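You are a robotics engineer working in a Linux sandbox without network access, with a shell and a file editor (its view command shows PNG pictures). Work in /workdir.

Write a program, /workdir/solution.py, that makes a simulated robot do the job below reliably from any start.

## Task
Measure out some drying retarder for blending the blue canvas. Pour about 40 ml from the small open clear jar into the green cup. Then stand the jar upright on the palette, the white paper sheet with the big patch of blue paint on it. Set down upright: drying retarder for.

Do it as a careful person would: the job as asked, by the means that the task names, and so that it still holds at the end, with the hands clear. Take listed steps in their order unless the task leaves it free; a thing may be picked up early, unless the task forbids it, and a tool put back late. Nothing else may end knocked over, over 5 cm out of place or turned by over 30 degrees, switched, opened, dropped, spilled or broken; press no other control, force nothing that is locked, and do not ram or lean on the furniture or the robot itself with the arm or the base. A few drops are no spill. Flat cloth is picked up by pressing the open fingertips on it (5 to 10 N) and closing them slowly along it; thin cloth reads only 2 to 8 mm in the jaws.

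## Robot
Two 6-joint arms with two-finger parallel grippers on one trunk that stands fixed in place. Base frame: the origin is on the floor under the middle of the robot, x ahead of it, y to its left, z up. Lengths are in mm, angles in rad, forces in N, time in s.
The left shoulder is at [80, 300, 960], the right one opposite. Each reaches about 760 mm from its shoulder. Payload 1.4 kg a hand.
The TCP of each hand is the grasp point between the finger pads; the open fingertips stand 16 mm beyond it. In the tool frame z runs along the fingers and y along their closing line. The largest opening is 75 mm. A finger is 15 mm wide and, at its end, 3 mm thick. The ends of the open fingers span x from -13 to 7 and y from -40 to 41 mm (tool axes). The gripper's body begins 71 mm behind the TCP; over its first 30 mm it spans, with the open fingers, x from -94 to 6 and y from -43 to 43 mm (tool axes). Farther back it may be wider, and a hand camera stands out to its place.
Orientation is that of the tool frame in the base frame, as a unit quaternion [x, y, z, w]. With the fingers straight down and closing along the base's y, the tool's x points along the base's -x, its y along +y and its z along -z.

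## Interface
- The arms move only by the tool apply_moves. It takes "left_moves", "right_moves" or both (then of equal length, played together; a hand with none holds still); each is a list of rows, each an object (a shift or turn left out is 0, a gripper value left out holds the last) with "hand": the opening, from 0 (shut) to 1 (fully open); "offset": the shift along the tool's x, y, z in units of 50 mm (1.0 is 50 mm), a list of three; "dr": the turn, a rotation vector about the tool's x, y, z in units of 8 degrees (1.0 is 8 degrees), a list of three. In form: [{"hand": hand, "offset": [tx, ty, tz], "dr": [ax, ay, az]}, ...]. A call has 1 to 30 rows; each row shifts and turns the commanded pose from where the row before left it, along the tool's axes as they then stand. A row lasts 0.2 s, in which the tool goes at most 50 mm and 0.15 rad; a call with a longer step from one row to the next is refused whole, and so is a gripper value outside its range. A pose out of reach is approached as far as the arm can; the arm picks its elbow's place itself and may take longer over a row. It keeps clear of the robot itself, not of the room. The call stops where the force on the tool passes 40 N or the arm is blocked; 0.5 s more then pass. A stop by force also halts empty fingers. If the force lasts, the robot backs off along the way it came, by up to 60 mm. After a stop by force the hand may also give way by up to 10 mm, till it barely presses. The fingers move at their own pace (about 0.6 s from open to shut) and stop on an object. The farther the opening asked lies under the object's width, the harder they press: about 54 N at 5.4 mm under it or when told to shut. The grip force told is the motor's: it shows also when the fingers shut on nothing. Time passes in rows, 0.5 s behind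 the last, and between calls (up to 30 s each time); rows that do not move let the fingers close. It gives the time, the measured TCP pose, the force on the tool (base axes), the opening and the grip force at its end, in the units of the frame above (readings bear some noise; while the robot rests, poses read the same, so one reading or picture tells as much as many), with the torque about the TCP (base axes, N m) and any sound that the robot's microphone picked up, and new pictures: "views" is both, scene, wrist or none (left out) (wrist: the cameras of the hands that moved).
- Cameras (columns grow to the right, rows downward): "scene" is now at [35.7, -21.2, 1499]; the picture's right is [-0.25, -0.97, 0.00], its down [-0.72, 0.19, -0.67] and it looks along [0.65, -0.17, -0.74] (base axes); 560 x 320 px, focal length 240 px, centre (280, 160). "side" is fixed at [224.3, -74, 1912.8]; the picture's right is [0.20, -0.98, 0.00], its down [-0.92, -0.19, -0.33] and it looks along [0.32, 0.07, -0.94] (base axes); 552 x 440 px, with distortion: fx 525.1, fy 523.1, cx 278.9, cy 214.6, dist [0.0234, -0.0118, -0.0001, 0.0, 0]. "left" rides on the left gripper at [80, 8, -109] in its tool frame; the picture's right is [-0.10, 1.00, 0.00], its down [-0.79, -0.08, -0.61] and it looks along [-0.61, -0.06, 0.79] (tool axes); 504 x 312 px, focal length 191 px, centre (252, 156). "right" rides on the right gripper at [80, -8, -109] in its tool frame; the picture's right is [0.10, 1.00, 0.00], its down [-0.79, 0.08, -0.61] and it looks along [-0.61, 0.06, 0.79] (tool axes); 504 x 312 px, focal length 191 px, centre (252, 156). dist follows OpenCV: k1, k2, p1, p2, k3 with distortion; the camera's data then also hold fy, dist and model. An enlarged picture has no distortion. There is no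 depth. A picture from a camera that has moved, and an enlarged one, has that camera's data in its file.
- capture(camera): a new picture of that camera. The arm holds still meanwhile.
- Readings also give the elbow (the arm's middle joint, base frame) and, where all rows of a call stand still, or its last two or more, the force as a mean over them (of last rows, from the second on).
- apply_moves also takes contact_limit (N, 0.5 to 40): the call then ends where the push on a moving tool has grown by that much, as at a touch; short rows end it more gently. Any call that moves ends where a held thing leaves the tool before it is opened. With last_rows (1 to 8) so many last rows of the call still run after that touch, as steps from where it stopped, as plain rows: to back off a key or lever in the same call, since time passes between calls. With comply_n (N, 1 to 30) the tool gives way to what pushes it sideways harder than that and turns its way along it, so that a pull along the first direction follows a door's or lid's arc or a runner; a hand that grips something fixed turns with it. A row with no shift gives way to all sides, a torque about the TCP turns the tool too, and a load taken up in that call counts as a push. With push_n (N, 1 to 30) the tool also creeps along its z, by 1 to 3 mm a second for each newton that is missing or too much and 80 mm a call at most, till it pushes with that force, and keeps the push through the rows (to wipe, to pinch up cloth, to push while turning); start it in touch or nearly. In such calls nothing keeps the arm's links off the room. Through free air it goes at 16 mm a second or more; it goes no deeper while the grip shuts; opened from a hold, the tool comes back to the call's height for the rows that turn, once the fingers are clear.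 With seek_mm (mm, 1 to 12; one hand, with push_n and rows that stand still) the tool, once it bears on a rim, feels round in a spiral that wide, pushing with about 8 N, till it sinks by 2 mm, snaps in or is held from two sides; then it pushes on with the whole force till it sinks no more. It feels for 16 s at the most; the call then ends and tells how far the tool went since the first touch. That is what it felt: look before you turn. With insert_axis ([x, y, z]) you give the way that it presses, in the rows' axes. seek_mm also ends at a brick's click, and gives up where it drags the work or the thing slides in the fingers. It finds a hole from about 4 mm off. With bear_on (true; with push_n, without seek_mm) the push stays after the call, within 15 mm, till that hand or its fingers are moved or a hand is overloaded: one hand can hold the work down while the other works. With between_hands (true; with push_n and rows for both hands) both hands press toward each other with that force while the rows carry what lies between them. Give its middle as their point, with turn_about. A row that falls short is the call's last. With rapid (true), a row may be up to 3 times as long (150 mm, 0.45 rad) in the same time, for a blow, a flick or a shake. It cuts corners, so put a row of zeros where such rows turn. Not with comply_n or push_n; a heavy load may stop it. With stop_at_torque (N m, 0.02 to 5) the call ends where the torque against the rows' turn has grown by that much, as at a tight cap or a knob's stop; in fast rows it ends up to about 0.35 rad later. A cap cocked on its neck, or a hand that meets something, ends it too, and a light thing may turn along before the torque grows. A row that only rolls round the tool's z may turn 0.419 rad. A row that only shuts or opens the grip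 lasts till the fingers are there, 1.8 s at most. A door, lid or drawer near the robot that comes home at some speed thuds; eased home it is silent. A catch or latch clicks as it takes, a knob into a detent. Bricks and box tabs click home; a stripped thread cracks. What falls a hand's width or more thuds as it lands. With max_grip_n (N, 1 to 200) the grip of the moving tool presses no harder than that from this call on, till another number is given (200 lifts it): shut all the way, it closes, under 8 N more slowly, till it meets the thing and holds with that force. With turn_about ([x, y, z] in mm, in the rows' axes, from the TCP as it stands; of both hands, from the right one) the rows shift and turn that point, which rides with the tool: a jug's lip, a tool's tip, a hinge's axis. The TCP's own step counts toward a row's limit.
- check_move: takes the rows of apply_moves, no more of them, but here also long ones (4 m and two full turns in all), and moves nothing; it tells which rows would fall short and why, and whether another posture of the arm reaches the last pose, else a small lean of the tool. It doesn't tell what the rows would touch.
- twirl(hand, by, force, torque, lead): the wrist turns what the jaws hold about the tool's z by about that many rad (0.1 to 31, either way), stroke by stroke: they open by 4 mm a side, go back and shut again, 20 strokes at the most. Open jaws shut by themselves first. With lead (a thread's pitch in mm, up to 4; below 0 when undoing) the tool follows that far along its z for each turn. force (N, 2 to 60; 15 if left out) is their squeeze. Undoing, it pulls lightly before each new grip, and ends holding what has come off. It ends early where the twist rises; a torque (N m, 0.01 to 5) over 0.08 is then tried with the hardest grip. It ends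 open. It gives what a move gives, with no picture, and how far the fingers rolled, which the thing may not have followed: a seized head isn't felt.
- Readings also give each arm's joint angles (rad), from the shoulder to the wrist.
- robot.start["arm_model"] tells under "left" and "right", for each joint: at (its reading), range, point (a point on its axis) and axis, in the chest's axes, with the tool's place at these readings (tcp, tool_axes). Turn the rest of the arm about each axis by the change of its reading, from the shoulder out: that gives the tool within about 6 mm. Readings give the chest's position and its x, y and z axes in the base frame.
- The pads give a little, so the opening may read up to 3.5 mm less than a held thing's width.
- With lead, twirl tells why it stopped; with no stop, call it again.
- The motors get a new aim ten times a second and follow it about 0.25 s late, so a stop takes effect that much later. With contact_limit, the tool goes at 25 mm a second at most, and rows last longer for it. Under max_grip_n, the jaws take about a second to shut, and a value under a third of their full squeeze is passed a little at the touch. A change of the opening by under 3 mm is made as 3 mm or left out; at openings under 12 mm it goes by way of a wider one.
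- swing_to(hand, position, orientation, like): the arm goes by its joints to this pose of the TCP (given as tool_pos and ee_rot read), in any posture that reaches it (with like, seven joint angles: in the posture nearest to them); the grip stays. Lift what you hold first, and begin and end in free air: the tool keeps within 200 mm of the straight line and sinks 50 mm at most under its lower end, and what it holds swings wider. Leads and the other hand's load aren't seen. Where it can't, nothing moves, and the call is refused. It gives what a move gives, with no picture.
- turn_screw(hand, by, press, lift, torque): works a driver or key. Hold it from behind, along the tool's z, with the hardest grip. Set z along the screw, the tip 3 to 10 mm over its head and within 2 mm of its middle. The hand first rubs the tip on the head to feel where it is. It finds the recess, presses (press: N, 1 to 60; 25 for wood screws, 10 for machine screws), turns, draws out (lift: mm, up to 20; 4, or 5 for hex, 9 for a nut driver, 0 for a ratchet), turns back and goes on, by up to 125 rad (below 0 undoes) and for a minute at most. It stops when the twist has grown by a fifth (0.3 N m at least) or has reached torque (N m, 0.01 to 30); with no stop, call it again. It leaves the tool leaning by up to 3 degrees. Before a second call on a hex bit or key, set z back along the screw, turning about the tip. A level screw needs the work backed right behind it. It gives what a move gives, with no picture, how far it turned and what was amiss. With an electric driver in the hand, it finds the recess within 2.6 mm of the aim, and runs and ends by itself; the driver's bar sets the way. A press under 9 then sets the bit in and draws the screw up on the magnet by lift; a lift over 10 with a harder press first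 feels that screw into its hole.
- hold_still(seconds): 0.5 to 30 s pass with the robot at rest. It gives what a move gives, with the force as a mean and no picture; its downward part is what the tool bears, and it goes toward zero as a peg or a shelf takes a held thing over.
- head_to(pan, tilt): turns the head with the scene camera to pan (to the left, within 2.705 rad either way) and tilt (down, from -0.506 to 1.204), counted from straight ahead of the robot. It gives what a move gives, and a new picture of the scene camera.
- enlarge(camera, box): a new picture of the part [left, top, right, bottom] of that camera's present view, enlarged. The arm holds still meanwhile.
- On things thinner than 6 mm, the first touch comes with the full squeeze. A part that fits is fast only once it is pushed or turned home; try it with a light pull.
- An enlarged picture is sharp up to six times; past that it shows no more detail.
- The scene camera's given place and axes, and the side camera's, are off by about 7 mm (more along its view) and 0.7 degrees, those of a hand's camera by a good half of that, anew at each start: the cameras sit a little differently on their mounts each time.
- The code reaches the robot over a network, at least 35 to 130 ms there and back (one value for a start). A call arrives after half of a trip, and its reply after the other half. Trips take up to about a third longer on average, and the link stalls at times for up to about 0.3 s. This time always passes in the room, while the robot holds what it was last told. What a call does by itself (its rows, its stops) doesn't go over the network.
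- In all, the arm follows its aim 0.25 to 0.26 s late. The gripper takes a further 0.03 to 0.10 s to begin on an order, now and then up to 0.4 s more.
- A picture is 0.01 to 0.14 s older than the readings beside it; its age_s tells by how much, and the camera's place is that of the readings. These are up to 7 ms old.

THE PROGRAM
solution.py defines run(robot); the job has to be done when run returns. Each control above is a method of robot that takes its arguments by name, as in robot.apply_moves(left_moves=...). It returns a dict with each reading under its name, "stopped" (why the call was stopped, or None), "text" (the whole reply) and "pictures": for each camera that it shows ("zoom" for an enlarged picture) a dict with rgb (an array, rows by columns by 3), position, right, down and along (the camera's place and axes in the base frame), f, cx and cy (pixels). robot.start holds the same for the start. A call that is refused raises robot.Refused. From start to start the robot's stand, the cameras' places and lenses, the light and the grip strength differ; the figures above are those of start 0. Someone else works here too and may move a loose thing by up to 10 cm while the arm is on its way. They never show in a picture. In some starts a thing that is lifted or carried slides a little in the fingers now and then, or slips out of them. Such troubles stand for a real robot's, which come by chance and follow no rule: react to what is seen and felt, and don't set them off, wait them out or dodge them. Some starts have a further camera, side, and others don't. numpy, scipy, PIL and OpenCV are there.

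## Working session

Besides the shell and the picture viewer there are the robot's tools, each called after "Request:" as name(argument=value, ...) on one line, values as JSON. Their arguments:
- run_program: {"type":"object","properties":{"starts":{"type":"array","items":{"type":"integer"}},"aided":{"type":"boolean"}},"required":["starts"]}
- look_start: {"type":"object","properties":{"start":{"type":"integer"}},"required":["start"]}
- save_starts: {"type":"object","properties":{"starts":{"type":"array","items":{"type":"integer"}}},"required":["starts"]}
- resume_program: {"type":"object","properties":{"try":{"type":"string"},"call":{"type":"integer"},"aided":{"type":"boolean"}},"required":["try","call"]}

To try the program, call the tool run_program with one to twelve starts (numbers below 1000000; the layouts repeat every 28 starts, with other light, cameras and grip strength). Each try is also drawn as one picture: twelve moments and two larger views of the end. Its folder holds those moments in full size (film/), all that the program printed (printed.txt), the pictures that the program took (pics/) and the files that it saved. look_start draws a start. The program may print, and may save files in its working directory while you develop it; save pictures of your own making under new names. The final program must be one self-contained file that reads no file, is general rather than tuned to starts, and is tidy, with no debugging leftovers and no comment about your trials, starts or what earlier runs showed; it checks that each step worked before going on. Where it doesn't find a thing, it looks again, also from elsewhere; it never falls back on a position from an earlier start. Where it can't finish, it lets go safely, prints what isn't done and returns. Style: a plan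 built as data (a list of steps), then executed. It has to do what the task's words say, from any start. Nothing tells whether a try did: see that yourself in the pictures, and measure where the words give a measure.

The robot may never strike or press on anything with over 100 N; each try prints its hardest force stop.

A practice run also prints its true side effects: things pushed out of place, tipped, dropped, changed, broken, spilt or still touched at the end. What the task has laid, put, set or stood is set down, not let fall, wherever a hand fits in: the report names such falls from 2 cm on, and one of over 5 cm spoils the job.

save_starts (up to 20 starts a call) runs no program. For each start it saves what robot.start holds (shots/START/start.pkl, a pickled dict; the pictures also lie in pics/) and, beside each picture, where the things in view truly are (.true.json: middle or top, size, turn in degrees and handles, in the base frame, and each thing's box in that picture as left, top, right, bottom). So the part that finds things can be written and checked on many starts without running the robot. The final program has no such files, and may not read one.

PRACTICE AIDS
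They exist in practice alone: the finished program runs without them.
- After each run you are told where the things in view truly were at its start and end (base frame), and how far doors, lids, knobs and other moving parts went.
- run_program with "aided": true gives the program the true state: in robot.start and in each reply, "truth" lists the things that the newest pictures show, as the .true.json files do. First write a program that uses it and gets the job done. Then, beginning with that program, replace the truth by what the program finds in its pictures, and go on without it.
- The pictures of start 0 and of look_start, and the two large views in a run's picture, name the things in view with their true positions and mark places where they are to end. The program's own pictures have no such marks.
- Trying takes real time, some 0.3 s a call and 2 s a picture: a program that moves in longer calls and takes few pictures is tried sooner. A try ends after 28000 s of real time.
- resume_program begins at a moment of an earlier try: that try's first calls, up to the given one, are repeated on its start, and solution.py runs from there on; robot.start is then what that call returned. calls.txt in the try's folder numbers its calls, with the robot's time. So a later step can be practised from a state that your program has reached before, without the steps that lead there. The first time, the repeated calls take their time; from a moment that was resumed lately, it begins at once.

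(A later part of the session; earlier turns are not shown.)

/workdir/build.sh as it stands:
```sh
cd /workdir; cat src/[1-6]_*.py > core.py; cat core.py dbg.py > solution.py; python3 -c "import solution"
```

```bash
cd /workdir && cat src/3_*.py src/4_*.py
```

```text
# ------------------------------------------------------------------ the liquid

JAR_INSIDE = np.array([(2, 30), (5, JAR_BORE), (56, JAR_BORE), (65, 27.3), (82, 27.3)])   # height, radius
LIP = np.array([27.3, 0, 82])
HEIGHTS = np.arange(JAR_INSIDE[0, 0] + 0.25, JAR_INSIDE[-1, 0], 0.5)
RADII = np.interp(HEIGHTS, *JAR_INSIDE.T)
VOLUMES = np.cumsum(np.pi * RADII ** 2) * 0.5 / 1000
TILTS = np.arange(5, 89, 0.5)
ML_PER_DEGREE = 3.7         # what more tilt pours once the liquid stands at the lip


def volume_at_level(level):
    return np.interp(level, HEIGHTS + 0.25, VOLUMES)


def level_of_volume(volume):
    return np.interp(volume, VOLUMES, HEIGHTS + 0.25)


def volume_at_tilt(tilt):
    """The ml that stay in the jar at a tilt."""
    chord = np.clip((LIP[0] - (LIP[2] - HEIGHTS) / math.tan(math.radians(tilt))) / RADII, -1, 1)
    return np.sum(RADII ** 2 * (np.arccos(chord) - chord * np.sqrt(1 - chord ** 2))) * 0.5 / 1000


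def tilt_for_volume(volume):
    return float(np.interp(-volume, [-volume_at_tilt(tilt) for tilt in TILTS], TILTS))


# ------------------------------------------------------------------ the robot

SHOULDER_HEIGHT, SHOULDER_SWING = 960, 20   # the upper arm's hinge, and how far off the turning axis
ARM_LENGTH = 490                            # from there to the wrist, with the elbow a little bent
WRIST = np.array([-44.0, 0.0, -241.0])      # in the tool frame


class Setback(Exception):
    """A step did not work; the plan can be taken up again at an earlier step."""


class Touchdown(Setback):
    """The held jar has come down on something."""


class Failure(Exception):
    """The job cannot be finished."""


def eased(count):
    share = np.arange(1, count + 1) / count
    return share * share * (3 - 2 * share)


class Hand:
    """One arm. Its joints are soft, so the command leads the pose by whatever gets it there."""

    def __init__(self, robot, side):
        self.robot, self.side = robot, side
        self.skew = np.eye(3)      # from the tool's axes as read to its true ones
        self.mount = None          # how far the camera sits off its given place
        self.load = None           # the held jar in the tool frame
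        self.width = None          # the opening when the jar was last seen there
        self.note(robot.start)
        self.command = self.reading
        self.wide = View.of(robot.start["pictures"][side])
        self.camera = self.reading.inv() @ self.wide.pose

    def note(self, reply):
        rotation = Rotation.from_quat(reply[self.side + "_ee_rot"]).as_matrix()
        self.reading = Pose(reply[self.side + "_tool_pos"], rotation)
        self.opening = reply[self.side + "_opening"]

    @property
    def pose(self):
        return self.reading @ Pose(R=self.skew)

    @property
    def jar(self):
        return self.pose @ self.load

    @property
    def feels_slide(self):
        return abs(self.opening - self.width) > 0.35

    def overreach(self, target):
        """How far a pose has to come toward the shoulder for the elbow to stay bent."""
        wrist = target.at(self.skew.T @ WRIST)
        span = math.sqrt(max(ARM_LENGTH ** 2 - (wrist[2] - SHOULDER_HEIGHT) ** 2, 0))
        return max(np.linalg.norm(wrist[:2] - SHOULDERS[self.side]) - SHOULDER_SWING - span, 0)

    def play(self, rows, command=None):
        try:
            reply = self.robot.apply_moves(**{self.side + "_moves": rows})
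        except self.robot.Refused as refusal:
            raise Setback(f"a move was refused: {refusal}") from refusal
        lead, opening = self.reading.inv() @ self.command, self.opening
        self.note(reply)
        if reply["stopped"]:
            self.command = self.reading
        elif "out of reach" in reply["text"]:
            self.command = self.reading @ lead
        elif command is not None:
            self.command = command
        if self.load is not None and (self.opening < 45 or "left the tool" in reply["text"]):
            self.load = None
            raise Setback("the jar slipped out of the fingers")
        if self.load is not None and self.opening < NECK_WIDTH <= opening:
            self.load = self.load @ Pose((self.load.inv().p[2] - NECK_HEIGHT) * UP)
            raise Setback("the jar has slid down to its neck")
        if reply["stopped"]:
            raise Setback(f"the {self.side} arm stopped: {reply['stopped']}")

    def send(self, commands):
        steps = [a.inv() @ b for a, b in zip([self.command] + commands, commands)]
        for first in range(0, len(steps), 30):
            part = steps[first:first + 30]
            rows = [{"offset": (s.p / 50).tolist(), "dr": (turn_vector(s.R) / 8).tolist()} for s in part]
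            self.play(rows, functools.reduce(Pose.__matmul__, part, self.command))

    def follow(self, path):
        shift, rotation = self.command.p - self.pose.p, self.command.R @ self.pose.R.T
        self.send([Pose(pose.p + shift, rotation @ pose.R) for pose in path])

    def move(self, target, pace=30):
        """Go straight to a pose, by at most pace mm a row."""
        distance, angle = self.pose.gap(target)
        count = max(1, math.ceil(1.5 * max(distance, 5.5 * angle) / pace))
        self.follow([self.pose.toward(target, share) for share in eased(count)])

    def reach(self, target, within=3.0, pace=30):
        """Go to a pose and work off what friction leaves undone."""
        for _ in range(4):
            self.move(target, pace)
            if self.load is not None and self.ease_off(15):
                raise Touchdown("the jar has come down on something")
            distance, angle = self.pose.gap(target)
            if distance < within and angle < within / 2:
                return
        if distance > within + 12:
            raise Setback(f"the {self.side} hand ended {distance:.0f} mm off its goal")

    def aim(self, target, rows):
        """Take the command itself to a pose."""
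        command = target @ Pose(R=self.skew.T)
        self.send([self.command.toward(command, share) for share in eased(rows)])

    def ease_off(self, limit):
        """Whether something holds the hand more than a limit above its command; if so, stop pressing."""
        held_up = self.reading.p[2] - self.command.p[2] > limit
        if held_up:
            self.aim(self.pose.shifted(-4 * UP), 3)
        return held_up

    def sink(self, target):
        """Take the command on below a pose until the table holds the hand up."""
        for depth, rows in ((12, 12), (18, 3), (24, 3), (30, 3), (36, 3), (42, 3)):
            self.aim(target.shifted(-depth * UP), rows)
            if self.ease_off(10):
                return
        raise Setback("the jar did not meet the table")

    def rest(self, seconds):
        self.play([{}] * round(seconds / 0.2))

    def grip(self, opening):
        self.play([{"hand": opening}])

    def look(self, point, radius):
        camera = self.camera if self.mount is None else self.camera.shifted(self.mount)
        box = self.wide.posed(self.pose @ camera).box(point, radius)
        view = View.of(self.robot.enlarge(camera=self.side, box=box)["pictures"]["zoom"])
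        self.reading = view.pose @ self.camera.inv()
        return view.posed(self.pose @ camera)

    def calibrate(self):
        """Place the camera by the open fingers in its picture."""
        if self.mount is None:
            score, shift = mount_error(self.look(self.pose.at([-12, 0, -5]), 50).within(self.pose))
            if score > 0.7:
                self.mount = shift

    def level_by(self, standing):
        """Correct the hand's axes by a thing that stands upright, and give its true pose."""
        relative = self.pose.inv() @ standing
        self.skew = self.reading.R.T @ leaning(standing.axis).T @ self.pose.R
        return self.pose @ relative


class Head:
    def __init__(self, robot):
        self.robot, self.wide = robot, None

    def turn_to(self, pan):
        self.wide = View.of(self.robot.head_to(pan=pan, tilt=0.85)["pictures"]["scene"])

    def look(self, point, radius):
        return View.of(self.robot.enlarge(camera="scene", box=self.wide.box(point, radius))["pictures"]["zoom"])

    def search(self, finder, name):
        """Run a finder with the head as it stands, then from other directions."""
        for pan in (None, 0.0, 0.35, -0.35):
            if pan is not None:
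                self.turn_to(pan)
            found = finder() if self.wide else None
            if found is not None:
                return found
        raise Failure(f"{name} is nowhere to be seen")
```

```bash
cd /workdir && cat src/5_*.py src/6_*.py dbg.py
```

```text
# ------------------------------------------------------------------ the job

DOSE = 40                                   # ml
GRIP_PITCH = {"left": 50, "right": 35}      # degrees up from straight down
REACH = {"left": 660, "right": 600}         # from the shoulder to a jar that is gripped so
GRIP_POINT = np.array([6.0, 0.0, 34.0])     # the TCP in the jar's frame, x away from the arm
APPROACH = [((-75, 0, 95), (42, 30, 6), 0.3),    # stops on the way to the grip, the search at each
            ((-75, 0, 80), (20, 24, 4), 0.32),   # and the least score that counts as the jar
            ((-70, 0, 6), (14, 14, 3), 0.27),
            ((-36, 0, 1), (8, 8, 3), 0.25),
            ((0, 0, 0), (7, 7, 3), 0.25)]
POUR_HEADING = 20                           # degrees left of the way from the shoulder to the cup
POUR_SIDE = 62                              # the jar tips this far left of the hand's heading
CARRY_TILT = 20                             # degrees; shows the hand's camera the liquid's edge
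HOVER, LOW = 48, 70                         # the jar's height on short ways, and what counts as low
SEEN = 0.25                                 # the least score of a match in the hand


def bearing(side, place):
    return heading_of(place[:2] - SHOULDERS[side])


def beyond_reach(side, place):
    return np.linalg.norm(place[..., :2] - SHOULDERS[side], axis=-1) - REACH[side]


class Job:
    def __init__(self, robot):
        self.head = Head(robot)
        self.hands = {side: Hand(robot, side) for side in SHOULDERS}
        self.busy = None                            # the side of the hand that is over the table
        self.returns = 0                            # how often it has tried to put the held jar back
        self.cup = self.jar = self.spot = None      # as the head last saw them
        self.relay = None                           # a free place that both hands reach
        self.offset = np.zeros(3)                   # from the head's places to the gripping hand's
        self.full = None                            # ml in the jar at first
        self.poured = 0.0                           # ml in the cup
        self.unmeasured = False                     # whether that is only an estimate
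        self.placed = False                         # whether the jar was set down on the palette

    # ---- looking with the head

    def find_cup(self):
        for guess in cup_candidates(self.head.wide):
            score, cup = CUP.fit(self.head.look(guess.at(50 * UP), 90), guess, 16, 70, 0)
            if score > 0.4:
                return cup

    def find_jar(self):
        middle = np.array([530, -70, self.cup.p[2]])
        for guess in jar_candidates(self.head.look(middle, 240), middle, (210, 380)):
            view = self.head.look(guess.at(41 * UP), 70)
            score, jar = JAR.fit(view, guess, 10, 25, 0)
            if score > 0.3:
                self.note_level(*level_from_above(view, jar))
                return jar

    def find_spot(self):
        spot = bare_spot(self.head.wide, np.array([600, 0, self.jar.p[2]]), (300, 600))
        if spot is None:
            return None if self.off_palette() else self.spot    # the jar may hide the paint
        return spot - np.clip(beyond_reach("right", spot) + 20, 0, 45) * level_direction(bearing("right", spot))

    def find_relay(self):
        return free_place(self.head.wide, self.jar.p,
                          lambda places: np.maximum(*(beyond_reach(side, places) for side in REACH)) < -20)

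    def note_level(self, contrast, level):
        if self.full is None:
            self.full = volume_at_level(level)
        elif self.unmeasured and 0.015 < contrast < 0.1:
            self.poured = self.full - volume_at_level(level)
        self.unmeasured = False

    def survey(self):
        self.head.turn_to(0.0)
        self.cup = self.head.search(self.find_cup, "the green cup")
        self.jar = self.head.search(self.find_jar, "the jar")
        self.spot = self.head.search(self.find_spot, "the palette")

    def choose_relay(self, side):
        self.relay = self.head.search(self.find_relay, f"a free place for the {side} hand to leave the jar")

    def cup_is_short(self):
        return self.poured < DOSE - 5

    def off_palette(self):
        return not self.placed or np.linalg.norm(self.jar.p - self.spot) > 40

    # ---- taking and setting down

    def park(self, side):
        hand, out = self.hands[side], np.sign(SHOULDERS[side][1])
        hand.move(hand.pose.shifted(max(0, 985 - hand.pose.p[2]) * UP), 45)
        hand.move(Pose([340, out * 450, 1050], pointing(out * 28, 55)), 45)

    def clear_view(self):
        for side, hand in self.hands.items():
            hand.calibrate()
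            self.park(side)

    def let_go(self, side):
        hand = self.hands[side]
        hand.load = None
        hand.grip(1)
        hand.move(hand.pose.shifted(40 * UP - 75 * level_direction(bearing(side, hand.pose.p))), 15)
        self.park(side)
        self.busy, self.returns = None, 0

    def take_jar(self, side):
        hand, self.busy, self.placed = self.hands[side], side, False
        hand.skew = np.eye(3)
        jar, grip = self.jar.facing(bearing(side, self.jar.p)), Pose(GRIP_POINT, pointing(0, GRIP_PITCH[side]))
        for stop, search, least in APPROACH:
            hand.reach(jar @ grip.shifted(stop), 2.5 if stop[2] < 10 else 8)
            hand.calibrate()
            score, seen = JAR.fit(hand.look(jar.at(41 * UP), 52 + search[0]), jar, *search)
            if score < least:
                raise Setback("the jar is not where it was")
            jar = hand.level_by(seen)
        if hand.pose.gap(jar @ grip)[0] > 3.5:
            hand.reach(jar @ grip, 2.5)
        hand.grip(0)
        if not 60 < hand.opening < 71:
            raise Setback("the fingers did not close on the jar")
        hand.load, hand.width, self.offset = hand.pose.inv() @ jar, hand.opening, jar.p - self.jar.p
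        self.check_load(hand, always=True)
        hand.reach(hand.pose.shifted(35 * UP), 5, 12)
        self.check_grip(hand)

    @staticmethod
    def match_load(hand, view, drop, search):
        """Score and pose of the held jar, sought some way lower. It cannot have risen."""
        score, jar = JAR.fit(view, hand.jar.shifted(-drop * UP), *search)
        risen = jar.at(41 * UP)[2] - hand.jar.at(41 * UP)[2]
        return (score if risen < 6 else 0), jar

    def check_load(self, hand, always=False):
        """See how the jar sits in the fingers, and note it if it has slid."""
        felt = hand.feels_slide
        for _ in range(3):
            if hand.feels_slide:
                hand.width = hand.opening
                hand.grip(0)
        view = hand.look(hand.jar.at(41 * UP), 70)
        score, jar = self.match_load(hand, view, 0, (10, 7, 3))
        if score < SEEN + 0.07:
            hand.grip(0)
            wider = hand.look(hand.jar.at(30 * UP), 100)
            matches = [self.match_load(hand, wider, drop, (10, 8, 5)) for drop in (0, 16, 32, 48)]
            score, jar = max([(score, jar)] + matches, key=lambda match: match[0])
        if score < SEEN and felt:
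            raise Setback("the jar has moved in the fingers and can't be made out")
        if score < SEEN:
            return view, hand.jar
        distance, angle = hand.jar.gap(jar)
        if always or felt or distance > 3 or angle > 2:
            hand.load = hand.pose.inv() @ jar
        return view, jar

    def check_grip(self, hand):
        self.check_load(hand)
        if np.linalg.norm(hand.load.inv().p - GRIP_POINT) > 15:
            raise Setback("the jar has slid too far in the fingers")

    @staticmethod
    def carry(hand, jar_pose, within=6, pace=25):
        hand.reach(jar_pose @ hand.load.inv(), within, pace)

    @staticmethod
    def straighten(hand, rise):
        hand.move(Pose(hand.pose.p + rise * UP, leaning(hand.jar.axis).T @ hand.pose.R), 20)

    def clearance(self, hand):
        """How high the held jar is above the table."""
        return hand.jar.p[2] - (self.jar.p + self.offset)[2]

    def landing(self, hand, place):
        """The jar's pose at a place. Where the arm would be stretched, it comes nearer, then leans."""
        landing = Pose(place + self.offset).facing(bearing(hand.side, place))
        excess = hand.overreach(landing.shifted(HOVER * UP) @ hand.load.inv())
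        nearer = min(excess, 60)
        return landing @ Pose([-nearer, 0, 0], turn([0, 1, 0], (nearer - excess) / 5))

    def ferry(self, hand, goal):
        """Carry the jar to a pose; low over the table in short stages, lest it drop and be dragged."""
        if self.clearance(hand) < LOW:
            start = Pose(np.append(hand.jar.p[:2], goal.p[2]), hand.jar.R)
            for share in np.linspace(0, 1, math.ceil(start.gap(goal)[0] / 20), endpoint=False):
                hand.move(start.toward(goal, share) @ hand.load.inv(), 15)
                if hand.feels_slide:
                    self.check_grip(hand)
        self.carry(hand, goal, 6, 18)

    def lower(self, hand, landing):
        """Lower the jar until the table bears it, then let go."""
        standing = landing @ hand.load.inv()
        with contextlib.suppress(Touchdown):
            if self.clearance(hand) > 16:
                hand.reach(standing.shifted(16 * UP), 3, 12)
            hand.sink(standing)
        self.let_go(hand.side)

    def set_down(self, side, place):
        hand = self.hands[side]
        self.ferry(hand, self.landing(hand, place).shifted(HOVER * UP))
        self.check_load(hand)
        self.lower(hand, self.landing(hand, place))

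    def put_back(self, side):
        self.set_down(side, self.jar.p)

    def pass_on(self, side):
        self.set_down(side, self.relay)

    def stand_on_palette(self, side):
        self.set_down(side, self.spot)
        self.placed = True

    def free_hand(self):
        """After a setback: set a held jar down, straight if it is low or stuck, and clear the hand."""
        if self.busy is None:
            return
        hand = self.hands[self.busy]
        if hand.load is None or self.clearance(hand) < 3:
            self.let_go(self.busy)
            return
        if angle_between(UP, hand.jar.axis) > 15:
            self.straighten(hand, 30)
        self.returns += 1
        below = Pose(hand.jar.p - self.clearance(hand) * UP, leaning(hand.jar.axis).T @ hand.jar.R)
        clear_of_cup = np.linalg.norm(below.p - self.offset - self.cup.p) > 100
        if clear_of_cup and (self.clearance(hand) < LOW or self.returns > 2):
            self.lower(hand, below)
        else:
            self.put_back(self.busy)

    # ---- pouring

    @staticmethod
    def over_cup(cup, tilt):
        """The jar's pose at a tilt, with its lip over the cup and its body clear of the rim."""
        t = math.radians(max(tilt, 1))
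        under = min(6 / math.sin(t) + 38 / math.tan(t), 82 * math.cos(t) + 6 * math.sin(t))
        gap = np.interp(tilt, (20, 45, 70), (38, 28, 18))
        lip, tipped = np.array([-9, 0, CUP.height + max(under + gap, 37)]), turn([0, 1, 0], tilt)
        spout = Pose(lip - tipped @ LIP, tipped @ turn(UP, -POUR_SIDE))
        return cup @ Pose(R=turn(UP, POUR_HEADING + POUR_SIDE)) @ spout

    @staticmethod
    def beside_cup(cup):
        return cup @ Pose([-100, -105, CUP.height + 35], turn(UP, -12) @ turn([0, 1, 0], CARRY_TILT))

    def tip(self, hand, cup, start, end, degrees_per_row):
        count = max(1, math.ceil(1.5 * abs(end - start) / degrees_per_row))
        hand.follow([self.over_cup(cup, start + share * (end - start)) @ hand.load.inv() for share in eased(count)])

    @staticmethod
    def sight_cup(hand, cup, search, least):
        view = hand.look(cup.at(50 * UP), 65 + search[0])
        score, seen = CUP.fit(view, cup, *search)
        if score < least or cup_cover(view, seen) < 0.9:
            raise Setback("the cup is not where it was")
        return seen

    def gauge(self, hand, cup, least, most, sure=SEEN):
        """The ml in the held jar, between two bounds, or None if the level doesn't show."""
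        self.carry(hand, self.beside_cup(cup), 3)
        hand.rest(1)
        contrast, level = level_in_hand(*self.check_load(hand), level_of_volume(least), level_of_volume(most))
        return volume_at_level(level) if contrast > sure else None

    def line_up(self, hand, cup, dry):
        """Bring the lip over the cup at a tilt at which nothing runs; give the cup as seen there."""
        self.carry(hand, self.over_cup(cup, CARRY_TILT))
        self.tip(hand, cup, CARRY_TILT, dry, 5)
        self.check_grip(hand)
        seen = self.sight_cup(hand, cup, (15, 15, 3), 0.27)
        cup = cup.shifted(seen.at(CUP.height * UP) - cup.at(CUP.height * UP))
        self.carry(hand, self.over_cup(cup, dry), 4)
        return cup

    def pour_to(self, hand, cup, dry, goal):
        """Tip the jar on to a goal, let it run out and tip it back; give the tilt reached."""
        self.tip(hand, cup, dry, goal - 2.5, 1.5)
        self.check_load(hand)
        for _ in range(7):
            short = goal - angle_between(UP, hand.jar.axis)
            if short < 0.3:
                break
            lip = Pose(hand.jar.at(LIP @ turn(UP, -POUR_SIDE)), cup.R @ turn(UP, POUR_HEADING + POUR_SIDE))
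            hand.move(lip @ Pose(R=turn([0, 1, 0], 0.8 * short)) @ lip.inv() @ hand.pose, 5)
        hand.rest(3)
        self.check_load(hand)
        reached = angle_between(UP, hand.jar.axis)
        self.tip(hand, cup, reached, CARRY_TILT, 4)
        return reached

    def pour(self, side):
        """Pour well short of the dose first, then add what the level shows to be missing."""
        hand = self.hands[side]
        cup = self.cup.shifted(self.offset).facing(bearing(side, self.cup.p))
        hand.move(hand.pose.shifted(95 * UP - 50 * level_direction(bearing(side, hand.jar.p))))
        self.carry(hand, self.beside_cup(cup))
        cup = hand.level_by(self.sight_cup(hand, cup, (40, 45, 6), 0.45))
        volume = self.full - self.poured
        volume = self.gauge(hand, cup, volume - 12, volume + 7) or self.gauge(hand, cup, 45, 110, 0.4) or volume
        total, portion = volume + self.poured, max(DOSE - self.poured - 12, 0)
        tilt = tilt_for_volume(volume - portion - 5)
        for _ in range(5):
            self.check_grip(hand)
            volume, load = total - self.poured, hand.load
            dry = tilt_for_volume(volume) - 8
            cup = self.line_up(hand, cup, dry)
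            self.poured, self.unmeasured = self.poured + portion, True
            tilt = self.pour_to(hand, cup, dry, tilt)
            left = self.gauge(hand, cup, volume - portion - 20, volume + 3)
            if left is not None:
                self.poured, self.unmeasured = total - left, False
            if self.poured > DOSE - 2.5:
                break
            reserve = 1 if hand.load is load else 4     # after a slide the tilt is less sure
            portion = max(DOSE - self.poured - reserve, 2)
            tilt += portion / ML_PER_DEGREE
        self.straighten(hand, 0)


# ------------------------------------------------------------------ the plan

Step = namedtuple("Step", "what due hand actions")

PLAN = [
    Step("bring the jar to the left hand",
         lambda job: job.cup_is_short() and beyond_reach("left", job.jar.p) > 0,
         "right", [Job.choose_relay, Job.take_jar, Job.pass_on]),
    Step(f"pour {DOSE} ml into the green cup",
         Job.cup_is_short,
         "left", [Job.take_jar, Job.pour, Job.put_back]),
    Step("bring the jar to the right hand",
         lambda job: job.off_palette() and beyond_reach("right", job.jar.p) > 0,
         "left", [Job.choose_relay, Job.take_jar, Job.pass_on]),
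    Step("stand the jar on the palette",
         Job.off_palette,
         "right", [Job.take_jar, Job.stand_on_palette]),
]
ROUNDS = 16


def execute(job):
    """Look, do the first step that is due, and look again, until none is left."""
    job.clear_view()
    for _ in range(ROUNDS):
        try:
            job.free_hand()
            job.survey()
            step = next((step for step in PLAN if step.due(job)), None)
            if step is None:
                return
            for action in step.actions:
                action(job, step.hand)
        except Setback as setback:
            print(f"Setback: {setback}.")
    raise Failure("there were too many setbacks")


def give_up(job, trouble):
    for _ in range(4):
        with contextlib.suppress(Setback):
            job.free_hand()
    to_do = [step.what for step in PLAN if job.spot is None or step.due(job)]
    print(f"Stopped, as {trouble}. Not done: {'; '.join(to_do) or 'the last check'}.")


def run(robot):
    job = Job(robot)
    try:
        execute(job)
    except (Failure, Setback, robot.Refused) as trouble:
        give_up(job, trouble)
    else:
        print(f"Done: {job.poured:.0f} ml are in the green cup and the jar stands on the palette.")


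# ---- development wrapper
import pickle
np.set_printoptions(precision=1,suppress=True,linewidth=200)
REC=[]; TRUTH={}; STATE={'n':0}; LOG=[]
def log(*a): LOG.append(' '.join(str(x) for x in (STATE['n'],)+a))
class Spy:
    def __init__(s,robot): s._r=robot; s.start=robot.start; s.Refused=robot.Refused; s.see(robot.start)
    def see(s,r):
        for t in r.get('truth') or []:
            o=TRUTH.get(t['name'])
            if o and t['name'] in ('mixing cup','palette sheet') and np.linalg.norm(np.subtract(o['centre'],t['centre']))>4: log('!! moved',t['name'],o['centre'],t['centre'])
            TRUTH[t['name']]=t
    def __getattr__(s,n):
        def f(**k):
            r=getattr(s._r,n)(**k); STATE['n']+=1; s.see(r)
            if 'time' in r: STATE['t']=r['time']
            for l in r['text'].split('\n'):
                if any(w in l for w in ('out of reach','stopped','sound','heard')): log('|',l[:150])
            REC.append(('call',STATE['n'],n,{a:b for a,b in r.items() if a not in('pictures','truth','text')},TRUTH.get('drying retarder jar')))
            return r
        return f
def pk(p): return (p.p,p.R)
def rec(kind,view,**k): REC.append((kind,STATE['n'],dict(pose=pk(view.pose),f=view.f,centre=view.centre),k,dict(TRUTH)))
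_fit=RoundThing.fit
def fit(self,view,guess,*search):
    sc,p=_fit(self,view,guess,*search); rec('fit',view,thing='jar' if self is JAR else 'cup',guess=pk(guess),out=pk(p),score=sc,search=search)
    d=guess.inv()@p
    log('  fit','jar' if self is JAR else 'cup',search,'%.2f'%sc,d.p,turn_vector(d.R)[:2])
    return sc,p
RoundThing.fit=fit
_play=Hand.play
def play(self,rows,command=None):
    try: _play(self,rows,command)
    finally: REC.append(('cmd',STATE['n'],self.side,pk(self.command),pk(self.reading),self.skew,None if self.load is None else pk(self.load)))
Hand.play=play
def logged(f,show):
    def g(*a,**k):
        r=f(*a,**k); log(f.__name__,show(r,*a)); return r
    return g
def tj():
    t=TRUTH.get('drying retarder jar',{}); return t.get('centre'),t.get('tilt')
mount_error=logged(mount_error,lambda r,*a:'%.2f %s'%r)
level_from_above=logged(level_from_above,lambda r,*a:'%.3f %.1f'%(r[0],volume_at_level(r[1])))
level_in_hand=logged(level_in_hand,lambda r,*a:'%.2f %.1f'%(r[0],volume_at_level(r[1])))
Job.pour_to=logged(Job.pour_to,lambda r,s,h,c,d,g:'goal %.1f reached %.1f'%(g,r))
Job.survey=logged(Job.survey,lambda r,s:'poured %.1f jar %s cup %s spot %s %s'%(s.poured,s.jar.p,s.cup.p,s.spot,tj()))
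Job.check_load=logged(Job.check_load,lambda r,s,h:'%s open %s %s'%(h.load.inv().p,h.opening,tj()))
Hand.aim=logged(Hand.aim,lambda r,h,*a:'%.1f %s'%(h.reading.p[2]-h.command.p[2],tj()))
_si=Setback.__init__
def si(s,m): log('SETBACK',m,tj()); _si(s,m)
Setback.__init__=si
Job.let_go=(lambda f:lambda s,side:(log('let_go',tj()),f(s,side))[1])(Job.let_go)
_run=run
def run(robot):
    try: _run(Spy(robot))
    finally:
        log('t',STATE.get('t')); pickle.dump(REC,open('rec.pkl','wb')); open('log.txt','w').write('\n'.join(LOG)+'\n')
```

```bash
cd /workdir && sh build.sh && awk 'length>120' core.py | wc -l && cat verify.py && cat tr.py | head -40
```

```text
0
"""Independent check from a try's saved head pictures: jar volume at each survey."""
from core import *
import json,glob,sys
def load(f):
    j=json.load(open(f[:-3]+'json')); j['rgb']=cv2.imread(f)[:,:,::-1].copy(); return View.of(j)
def volumes(run):
    fs=[f for f in sorted(glob.glob(f'runs/{run}/pics/*.png'),key=lambda f:int(f.split('/')[-1].split('_')[0])) if '/000_' not in f]; out=[]
    for i,f in enumerate(fs):
        if f.endswith('_scene.png') and i+3<len(fs):
            v=load(fs[i+3])
            if v.pose.p[2]<1400: continue
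            ray=v.ray(np.array(v.rgb.shape[1::-1])/2); g=Pose(v.pose.p+ray*(901-v.pose.p[2])/ray[2]-41*UP)
            sc,j=JAR.fit(v,g,10,30,0); c,z=level_from_above(v,j); out.append((sc,c,volume_at_level(z)))
    return out
if __name__=='__main__':
    for run in sys.argv[1:]:
        o=volumes(run); vs=[x[2] for x in o[:-1]]
        print(run,'vol',' '.join('%.1f'%x for x in vs),'=> poured %.1f'%(vs[0]-vs[-1]),'| scores',' '.join('%.2f'%x[0] for x in o),'|',open(f'runs/{run}/printed.txt').read().strip().replace('\n',' ')[:0])
"""Trace of a dev try between two calls."""
import pickle,sys,numpy as np
from core import *
np.set_printoptions(precision=1,suppress=True,linewidth=220)
run,a,b=sys.argv[1],int(sys.argv[2]),int(sys.argv[3])
R=pickle.load(open(f'runs/{run}/rec.pkl','rb'))
calls={r[1]:r for r in R if r[0]=='call'}
out=[]
for r in R:
    if r[0]=='cmd' and a<=r[1]<=b:
        c=Pose(*r[3]);p=Pose(*r[4]); k=calls[r[1]]; s=r[2]
        out.append((r[1],0,'%d %s t%.0f at %s lead %s %s open %.1f F %s | jar %s %s'%(r[1],s[0],k[3]['time'],p.p,c.p-p.p,turn_vector(c.R@p.R.T),k[3][s+'_opening'],np.round(k[3][s+'_contact_force']),k[4]['centre'],k[4].get('tilt'))))
for l in open(f'runs/{run}/log.txt'):
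    n=int(l.split()[0])
    if a<=n<=b: out.append((n,1,'    '+l.rstrip()[:170]))
for o in sorted(out,key=lambda o:o[:2]): print(o[2])
```

Request:
run_program(starts=[59,54,112,90,84,87], aided=true)

```text
start 59: the program ran to its end; ended at 222 s after 171 calls; force stops 0; side effects: none; picture: runs/025_start59/film.png
truly, at the start (base frame, mm): drying retarder jar middle [543.0, -119.0, 901.0], turned 82.0 degrees; mixing cup middle [580.0, 200.0, 910.0], turned 90.0 degrees; palette sheet middle [645.0, -324.0, 862.0], its own corners [[823.0, -362.0, 860.0], [622.0, -143.0, 860.0], [476.0, -287.0, 896.0], [668.0, -504.0, 860.0]], 100% lying open; reading glasses middle [523.0, 309.0, 876.0], turned 139.0 degrees; glasses right arm middle [527.0, 321.0, 865.0], turned to 0.0 degrees (shut 0.0, open 87.0); glasses left arm middle [541.0, 321.0, 865.0], turned to -0.0 degrees (shut 0.0, open 77.0); blue flat brush middle [490.0, 189.0, 866.0], turned -94.0 degrees; blue flat brush bristles middle [483.0, 84.0, 864.0], turned to 0.3 degrees (shut 0.0, open 55.0); rinse water tub middle [695.0, 331.0, 919.0], turned 147.0 degrees; drying retarder jar lid middle [615.0, -519.0, 867.0], turned 90.0 degrees; clear dust cap middle [712.0, -470.0, 876.0], turned 90.0 degrees; titanium white tube cap middle [775.0, -486.0, 880.0], turned 78.0 degrees; titanium white paint tube middle [757.0, -548.0, 871.0], turned 78.0 degrees; mist bottle middle [836.0, 242.0, 897.0], turned -20.0 degrees; mist bottle pump head middle [836.0, 242.0, 907.0], turned -20.0 degrees; mist bottle button middle [836.0, 242.0, 957.0], slid to -0.0 (shut 0.0, open 6.0)
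truly, at the end (base frame, mm): drying retarder jar middle [605.0, -317.0, 901.0], turned 71.0 degrees; mixing cup middle [580.0, 200.0, 910.0], turned 90.0 degrees; palette sheet middle [646.0, -324.0, 862.0], its own corners [[823.0, -363.0, 860.0], [623.0, -143.0, 860.0], [477.0, -286.0, 897.0], [668.0, -504.0, 860.0]], 100% lying open; reading glasses middle [523.0, 309.0, 876.0], turned 139.0 degrees; glasses right arm middle [527.0, 321.0, 865.0], turned to 0.0 degrees (shut 0.0, open 87.0); glasses left arm middle [541.0, 321.0, 865.0], turned to -0.0 degrees (shut 0.0, open 77.0); drying retarder jar lid middle [615.0, -519.0, 867.0], turned 90.0 degrees; blue flat brush middle [490.0, 189.0, 866.0], turned -94.0 degrees; rinse water tub middle [695.0, 331.0, 919.0], turned 147.0 degrees; clear dust cap middle [712.0, -470.0, 876.0], turned 90.0 degrees; blue flat brush bristles middle [483.0, 84.0, 864.0], turned to 0.3 degrees (shut 0.0, open 55.0)
truly, parts that move: glasses right arm turns from 0 (shut) to 87 (open) degrees: 0 at the start, 0 to 0 on the way, 0 at the end; glasses left arm turns from 0 (shut) to 77 (open) degrees: -0 at the start, -0 to -0 on the way, -0 at the end; blue flat brush bristles turns from 0 (shut) to 55 (open) degrees: 0.3 at the start, 0.3 to 0.3 on the way, 0.3 at the end; mist bottle button slides from 0 (shut) to 6 (open) mm: -0 at the start, -0 to -0 on the way, -0 at the end
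Setback: the jar has slid too far in the fingers.
Done: 40 ml are in the green cup and the jar stands on the palette.

start 54: the program ran to its end; ended at 181 s after 131 calls; force stops 0; side effects: none; picture: runs/025_start54/film.png
truly, at the start (base frame, mm): drying retarder jar middle [493.0, -69.0, 901.0], turned 82.0 degrees; mixing cup middle [530.0, 250.0, 910.0], turned 90.0 degrees; palette sheet middle [595.0, -274.0, 862.0], its own corners [[773.0, -312.0, 860.0], [572.0, -93.0, 860.0], [426.0, -237.0, 896.0], [618.0, -454.0, 860.0]], 100% lying open; blue flat brush middle [440.0, 239.0, 866.0], turned -94.0 degrees; reading glasses middle [473.0, 359.0, 876.0], turned 139.0 degrees; glasses right arm middle [477.0, 371.0, 865.0], turned to 0.0 degrees (shut 0.0, open 87.0); glasses left arm middle [491.0, 371.0, 865.0], turned to -0.0 degrees (shut 0.0, open 77.0); blue flat brush bristles middle [433.0, 134.0, 864.0], turned to 0.3 degrees (shut 0.0, open 55.0); drying retarder jar lid middle [565.0, -469.0, 867.0], turned 90.0 degrees; clear dust cap middle [662.0, -420.0, 876.0], turned 90.0 degrees; rinse water tub middle [645.0, 381.0, 919.0], turned 147.0 degrees; titanium white tube cap middle [725.0, -436.0, 880.0], turned 78.0 degrees; titanium white paint tube middle [707.0, -498.0, 871.0], turned 78.0 degrees
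truly, at the end (base frame, mm): drying retarder jar middle [556.0, -259.0, 901.0], turned 68.0 degrees; mixing cup middle [530.0, 250.0, 910.0], turned 90.0 degrees; palette sheet middle [596.0, -274.0, 862.0], its own corners [[773.0, -312.0, 860.0], [573.0, -93.0, 860.0], [427.0, -237.0, 897.0], [618.0, -454.0, 860.0]], 100% lying open; reading glasses middle [473.0, 359.0, 876.0], turned 139.0 degrees; glasses right arm middle [477.0, 371.0, 865.0], turned to 0.0 degrees (shut 0.0, open 87.0); glasses left arm middle [491.0, 371.0, 865.0], turned to -0.0 degrees (shut 0.0, open 77.0); drying retarder jar lid middle [565.0, -469.0, 867.0], turned 90.0 degrees; blue flat brush middle [440.0, 239.0, 866.0], turned -94.0 degrees; rinse water tub middle [645.0, 381.0, 919.0], turned 147.0 degrees; clear dust cap middle [662.0, -420.0, 876.0], turned 90.0 degrees; blue flat brush bristles middle [433.0, 134.0, 864.0], turned to 0.3 degrees (shut 0.0, open 55.0); titanium white paint tube middle [707.0, -498.0, 871.0], turned 78.0 degrees; titanium white tube cap middle [725.0, -436.0, 880.0], turned 78.0 degrees
truly, parts that move: glasses right arm turns from 0 (shut) to 87 (open) degrees: 0 at the start, 0 to 0 on the way, 0 at the end; glasses left arm turns from 0 (shut) to 77 (open) degrees: -0 at the start, -0 to -0 on the way, -0 at the end; blue flat brush bristles turns from 0 (shut) to 55 (open) degrees: 0.3 at the start, 0.3 to 0.3 on the way, 0.3 at the end; mist bottle button slides from 0 (shut) to 6 (open) mm: -0 at the start, -0 to -0 on the way, -0 at the end
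Done: 38 ml are in the green cup and the jar stands on the palette.

start 112: the program ran to its end; ended at 255 s after 205 calls; force stops 0; side effects: none; picture: runs/025_start112/film.png
truly, at the start (base frame, mm): drying retarder jar middle [543.0, -119.0, 901.0], turned 82.0 degrees; mixing cup middle [580.0, 200.0, 910.0], turned 90.0 degrees; palette sheet middle [645.0, -324.0, 862.0], its own corners [[823.0, -362.0, 860.0], [622.0, -143.0, 860.0], [476.0, -287.0, 896.0], [668.0, -504.0, 860.0]], 100% lying open; reading glasses middle [523.0, 309.0, 876.0], turned 139.0 degrees; glasses right arm middle [527.0, 321.0, 865.0], turned to 0.0 degrees (shut 0.0, open 87.0); glasses left arm middle [541.0, 321.0, 865.0], turned to -0.0 degrees (shut 0.0, open 77.0); blue flat brush middle [490.0, 189.0, 866.0], turned -94.0 degrees; blue flat brush bristles middle [483.0, 84.0, 864.0], turned to 0.3 degrees (shut 0.0, open 55.0); rinse water tub middle [695.0, 331.0, 919.0], turned 147.0 degrees; drying retarder jar lid middle [615.0, -519.0, 867.0], turned 90.0 degrees; clear dust cap middle [712.0, -470.0, 876.0], turned 90.0 degrees; titanium white tube cap middle [775.0, -486.0, 880.0], turned 78.0 degrees; titanium white paint tube middle [757.0, -548.0, 871.0], turned 78.0 degrees; mist bottle middle [836.0, 242.0, 897.0], turned -20.0 degrees; mist bottle pump head middle [836.0, 242.0, 907.0], turned -20.0 degrees; mist bottle button middle [836.0, 242.0, 957.0], slid to -0.0 (shut 0.0, open 6.0)
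truly, at the end (base frame, mm): drying retarder jar middle [595.0, -301.0, 901.0], turned 38.0 degrees; mixing cup middle [580.0, 200.0, 910.0], turned 90.0 degrees; palette sheet middle [645.0, -324.0, 862.0], its own corners [[823.0, -362.0, 860.0], [622.0, -143.0, 860.0], [476.0, -287.0, 898.0], [668.0, -504.0, 860.0]], 100% lying open; reading glasses middle [523.0, 309.0, 876.0], turned 139.0 degrees; glasses right arm middle [527.0, 321.0, 865.0], turned to 0.0 degrees (shut 0.0, open 87.0); glasses left arm middle [541.0, 321.0, 865.0], turned to -0.0 degrees (shut 0.0, open 77.0); drying retarder jar lid middle [615.0, -519.0, 867.0], turned 90.0 degrees; blue flat brush middle [490.0, 189.0, 866.0], turned -94.0 degrees; rinse water tub middle [695.0, 331.0, 919.0], turned 147.0 degrees; clear dust cap middle [712.0, -470.0, 876.0], turned 89.0 degrees; blue flat brush bristles middle [483.0, 84.0, 864.0], turned to 0.3 degrees (shut 0.0, open 55.0)
truly, parts that move: glasses right arm turns from 0 (shut) to 87 (open) degrees: 0 at the start, 0 to 0 on the way, 0 at the end; glasses left arm turns from 0 (shut) to 77 (open) degrees: -0 at the start, -0 to -0 on the way, -0 at the end; blue flat brush bristles turns from 0 (shut) to 55 (open) degrees: 0.3 at the start, 0.3 to 0.3 on the way, 0.3 at the end; mist bottle button slides from 0 (shut) to 6 (open) mm: -0 at the start, -0 to -0 on the way, -0 at the end
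Setback: the jar slipped out of the fingers.
Setback: the jar slipped out of the fingers.
Done: 40 ml are in the green cup and the jar stands on the palette.

start 90: the program ran to its end; ended at 259 s after 198 calls; force stops 0; side effects: none; picture: runs/025_start90/film.png
truly, at the start (base frame, mm): drying retarder jar middle [543.0, -119.0, 901.0], turned 82.0 degrees; mixing cup middle [580.0, 200.0, 910.0], turned 90.0 degrees; palette sheet middle [645.0, -324.0, 862.0], its own corners [[823.0, -362.0, 860.0], [622.0, -143.0, 860.0], [476.0, -287.0, 896.0], [668.0, -504.0, 860.0]], 100% lying open; reading glasses middle [523.0, 309.0, 876.0], turned 139.0 degrees; glasses right arm middle [527.0, 321.0, 865.0], turned to 0.0 degrees (shut 0.0, open 87.0); glasses left arm middle [541.0, 321.0, 865.0], turned to -0.0 degrees (shut 0.0, open 77.0); blue flat brush middle [490.0, 189.0, 866.0], turned -94.0 degrees; blue flat brush bristles middle [483.0, 84.0, 864.0], turned to 0.3 degrees (shut 0.0, open 55.0); rinse water tub middle [695.0, 331.0, 919.0], turned 147.0 degrees; drying retarder jar lid middle [615.0, -519.0, 867.0], turned 90.0 degrees; clear dust cap middle [712.0, -470.0, 876.0], turned 90.0 degrees; titanium white tube cap middle [775.0, -486.0, 880.0], turned 78.0 degrees; titanium white paint tube middle [757.0, -548.0, 871.0], turned 78.0 degrees; mist bottle middle [836.0, 242.0, 897.0], turned -20.0 degrees; mist bottle pump head middle [836.0, 242.0, 907.0], turned -20.0 degrees; mist bottle button middle [836.0, 242.0, 957.0], slid to -0.0 (shut 0.0, open 6.0)
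truly, at the end (base frame, mm): drying retarder jar middle [601.0, -308.0, 901.0], turned 70.0 degrees; mixing cup middle [580.0, 199.0, 910.0], turned 91.0 degrees; palette sheet middle [645.0, -324.0, 862.0], its own corners [[823.0, -362.0, 860.0], [622.0, -143.0, 860.0], [476.0, -287.0, 897.0], [668.0, -504.0, 860.0]], 100% lying open; reading glasses middle [523.0, 309.0, 876.0], turned 139.0 degrees; glasses right arm middle [527.0, 321.0, 865.0], turned to 0.0 degrees (shut 0.0, open 87.0); glasses left arm middle [541.0, 321.0, 865.0], turned to -0.0 degrees (shut 0.0, open 77.0); drying retarder jar lid middle [615.0, -519.0, 867.0], turned 90.0 degrees; blue flat brush middle [490.0, 189.0, 866.0], turned -94.0 degrees; rinse water tub middle [695.0, 331.0, 919.0], turned 147.0 degrees; clear dust cap middle [712.0, -470.0, 876.0], turned 90.0 degrees; blue flat brush bristles middle [483.0, 84.0, 864.0], turned to 0.3 degrees (shut 0.0, open 55.0)
truly, parts that move: glasses right arm turns from 0 (shut) to 87 (open) degrees: 0 at the start, 0 to 0 on the way, 0 at the end; glasses left arm turns from 0 (shut) to 77 (open) degrees: -0 at the start, -0 to -0 on the way, -0 at the end; blue flat brush bristles turns from 0 (shut) to 55 (open) degrees: 0.3 at the start, 0.3 to 0.3 on the way, 0.3 at the end; mist bottle button slides from 0 (shut) to 6 (open) mm: -0 at the start, -0 to -0 on the way, -0 at the end
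Setback: the jar has slid too far in the fingers.
Setback: the jar has slid too far in the fingers.
Done: 41 ml are in the green cup and the jar stands on the palette.

start 84: the program ran to its end; ended at 240 s after 175 calls; force stops 0; side effects: none; picture: runs/025_start84/film.png
truly, at the start (base frame, mm): drying retarder jar middle [543.0, -119.0, 901.0], turned 82.0 degrees; mixing cup middle [580.0, 200.0, 910.0], turned 90.0 degrees; palette sheet middle [645.0, -324.0, 862.0], its own corners [[823.0, -362.0, 860.0], [622.0, -143.0, 860.0], [476.0, -287.0, 896.0], [668.0, -504.0, 860.0]], 100% lying open; reading glasses middle [523.0, 309.0, 876.0], turned 139.0 degrees; glasses right arm middle [527.0, 321.0, 865.0], turned to 0.0 degrees (shut 0.0, open 87.0); glasses left arm middle [541.0, 321.0, 865.0], turned to -0.0 degrees (shut 0.0, open 77.0); blue flat brush middle [490.0, 189.0, 866.0], turned -94.0 degrees; blue flat brush bristles middle [483.0, 84.0, 864.0], turned to 0.3 degrees (shut 0.0, open 55.0); rinse water tub middle [695.0, 331.0, 919.0], turned 147.0 degrees; drying retarder jar lid middle [615.0, -519.0, 867.0], turned 90.0 degrees; clear dust cap middle [712.0, -470.0, 876.0], turned 90.0 degrees; titanium white tube cap middle [775.0, -486.0, 880.0], turned 78.0 degrees; titanium white paint tube middle [757.0, -548.0, 871.0], turned 78.0 degrees; mist bottle middle [836.0, 242.0, 897.0], turned -20.0 degrees; mist bottle pump head middle [836.0, 242.0, 907.0], turned -20.0 degrees; mist bottle button middle [836.0, 242.0, 957.0], slid to -0.0 (shut 0.0, open 6.0)
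truly, at the end (base frame, mm): drying retarder jar middle [603.0, -300.0, 901.0], turned 65.0 degrees; mixing cup middle [580.0, 200.0, 910.0], turned 90.0 degrees; palette sheet middle [645.0, -324.0, 862.0], its own corners [[823.0, -362.0, 860.0], [622.0, -143.0, 860.0], [476.0, -287.0, 897.0], [668.0, -504.0, 860.0]], 100% lying open; reading glasses middle [523.0, 309.0, 876.0], turned 139.0 degrees; glasses right arm middle [527.0, 321.0, 865.0], turned to 0.0 degrees (shut 0.0, open 87.0); glasses left arm middle [541.0, 321.0, 865.0], turned to -0.0 degrees (shut 0.0, open 77.0); drying retarder jar lid middle [615.0, -519.0, 867.0], turned 90.0 degrees; blue flat brush middle [490.0, 189.0, 866.0], turned -94.0 degrees; clear dust cap middle [712.0, -470.0, 876.0], turned 90.0 degrees; rinse water tub middle [695.0, 331.0, 919.0], turned 147.0 degrees; blue flat brush bristles middle [483.0, 84.0, 864.0], turned to 0.3 degrees (shut 0.0, open 55.0)
truly, parts that move: glasses right arm turns from 0 (shut) to 87 (open) degrees: 0 at the start, 0 to 0 on the way, 0 at the end; glasses left arm turns from 0 (shut) to 77 (open) degrees: -0 at the start, -0 to -0 on the way, -0 at the end; blue flat brush bristles turns from 0 (shut) to 55 (open) degrees: 0.3 at the start, 0.3 to 0.3 on the way, 0.3 at the end; mist bottle button slides from 0 (shut) to 6 (open) mm: -0 at the start, -0 to -0 on the way, -0 at the end
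Done: 39 ml are in the green cup and the jar stands on the palette.

start 87: the program ran to its end; ended at 173 s after 130 calls; force stops 0; side effects: none; picture: runs/025_start87/film.png
truly, at the start (base frame, mm): drying retarder jar middle [543.0, -119.0, 901.0], turned 82.0 degrees; mixing cup middle [580.0, 200.0, 910.0], turned 90.0 degrees; palette sheet middle [645.0, -324.0, 862.0], its own corners [[823.0, -362.0, 860.0], [622.0, -143.0, 860.0], [476.0, -287.0, 896.0], [668.0, -504.0, 860.0]], 100% lying open; reading glasses middle [523.0, 309.0, 876.0], turned 139.0 degrees; glasses right arm middle [527.0, 321.0, 865.0], turned to 0.0 degrees (shut 0.0, open 87.0); glasses left arm middle [541.0, 321.0, 865.0], turned to -0.0 degrees (shut 0.0, open 77.0); blue flat brush middle [490.0, 189.0, 866.0], turned -94.0 degrees; blue flat brush bristles middle [483.0, 84.0, 864.0], turned to 0.3 degrees (shut 0.0, open 55.0); rinse water tub middle [695.0, 331.0, 919.0], turned 147.0 degrees; drying retarder jar lid middle [615.0, -519.0, 867.0], turned 90.0 degrees; clear dust cap middle [712.0, -470.0, 876.0], turned 90.0 degrees; titanium white tube cap middle [775.0, -486.0, 880.0], turned 78.0 degrees; titanium white paint tube middle [757.0, -548.0, 871.0], turned 78.0 degrees; mist bottle middle [836.0, 242.0, 897.0], turned -20.0 degrees; mist bottle pump head middle [836.0, 242.0, 907.0], turned -20.0 degrees
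truly, at the end (base frame, mm): drying retarder jar middle [609.0, -313.0, 901.0], turned 60.0 degrees; mixing cup middle [580.0, 200.0, 910.0], turned 90.0 degrees; palette sheet middle [647.0, -324.0, 862.0], its own corners [[824.0, -363.0, 860.0], [624.0, -143.0, 860.0], [478.0, -286.0, 897.0], [668.0, -504.0, 860.0]], 100% lying open; reading glasses middle [523.0, 309.0, 876.0], turned 139.0 degrees; glasses right arm middle [527.0, 321.0, 865.0], turned to 0.0 degrees (shut 0.0, open 87.0); glasses left arm middle [541.0, 321.0, 865.0], turned to -0.0 degrees (shut 0.0, open 77.0); drying retarder jar lid middle [615.0, -519.0, 867.0], turned 90.0 degrees; blue flat brush middle [490.0, 189.0, 866.0], turned -94.0 degrees; rinse water tub middle [695.0, 331.0, 919.0], turned 147.0 degrees; clear dust cap middle [713.0, -471.0, 876.0], turned 90.0 degrees; blue flat brush bristles middle [483.0, 84.0, 864.0], turned to 0.3 degrees (shut 0.0, open 55.0)
truly, parts that move: glasses right arm turns from 0 (shut) to 87 (open) degrees: 0 at the start, 0 to 0 on the way, 0 at the end; glasses left arm turns from 0 (shut) to 77 (open) degrees: -0 at the start, -0 to -0 on the way, -0 at the end; blue flat brush bristles turns from 0 (shut) to 55 (open) degrees: 0.3 at the start, 0.3 to 0.3 on the way, 0.3 at the end; mist bottle button slides from 0 (shut) to 6 (open) mm: -0 at the start, -0 to -0 on the way, -0 at the end
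Done: 38 ml are in the green cup and the jar stands on the palette.
```

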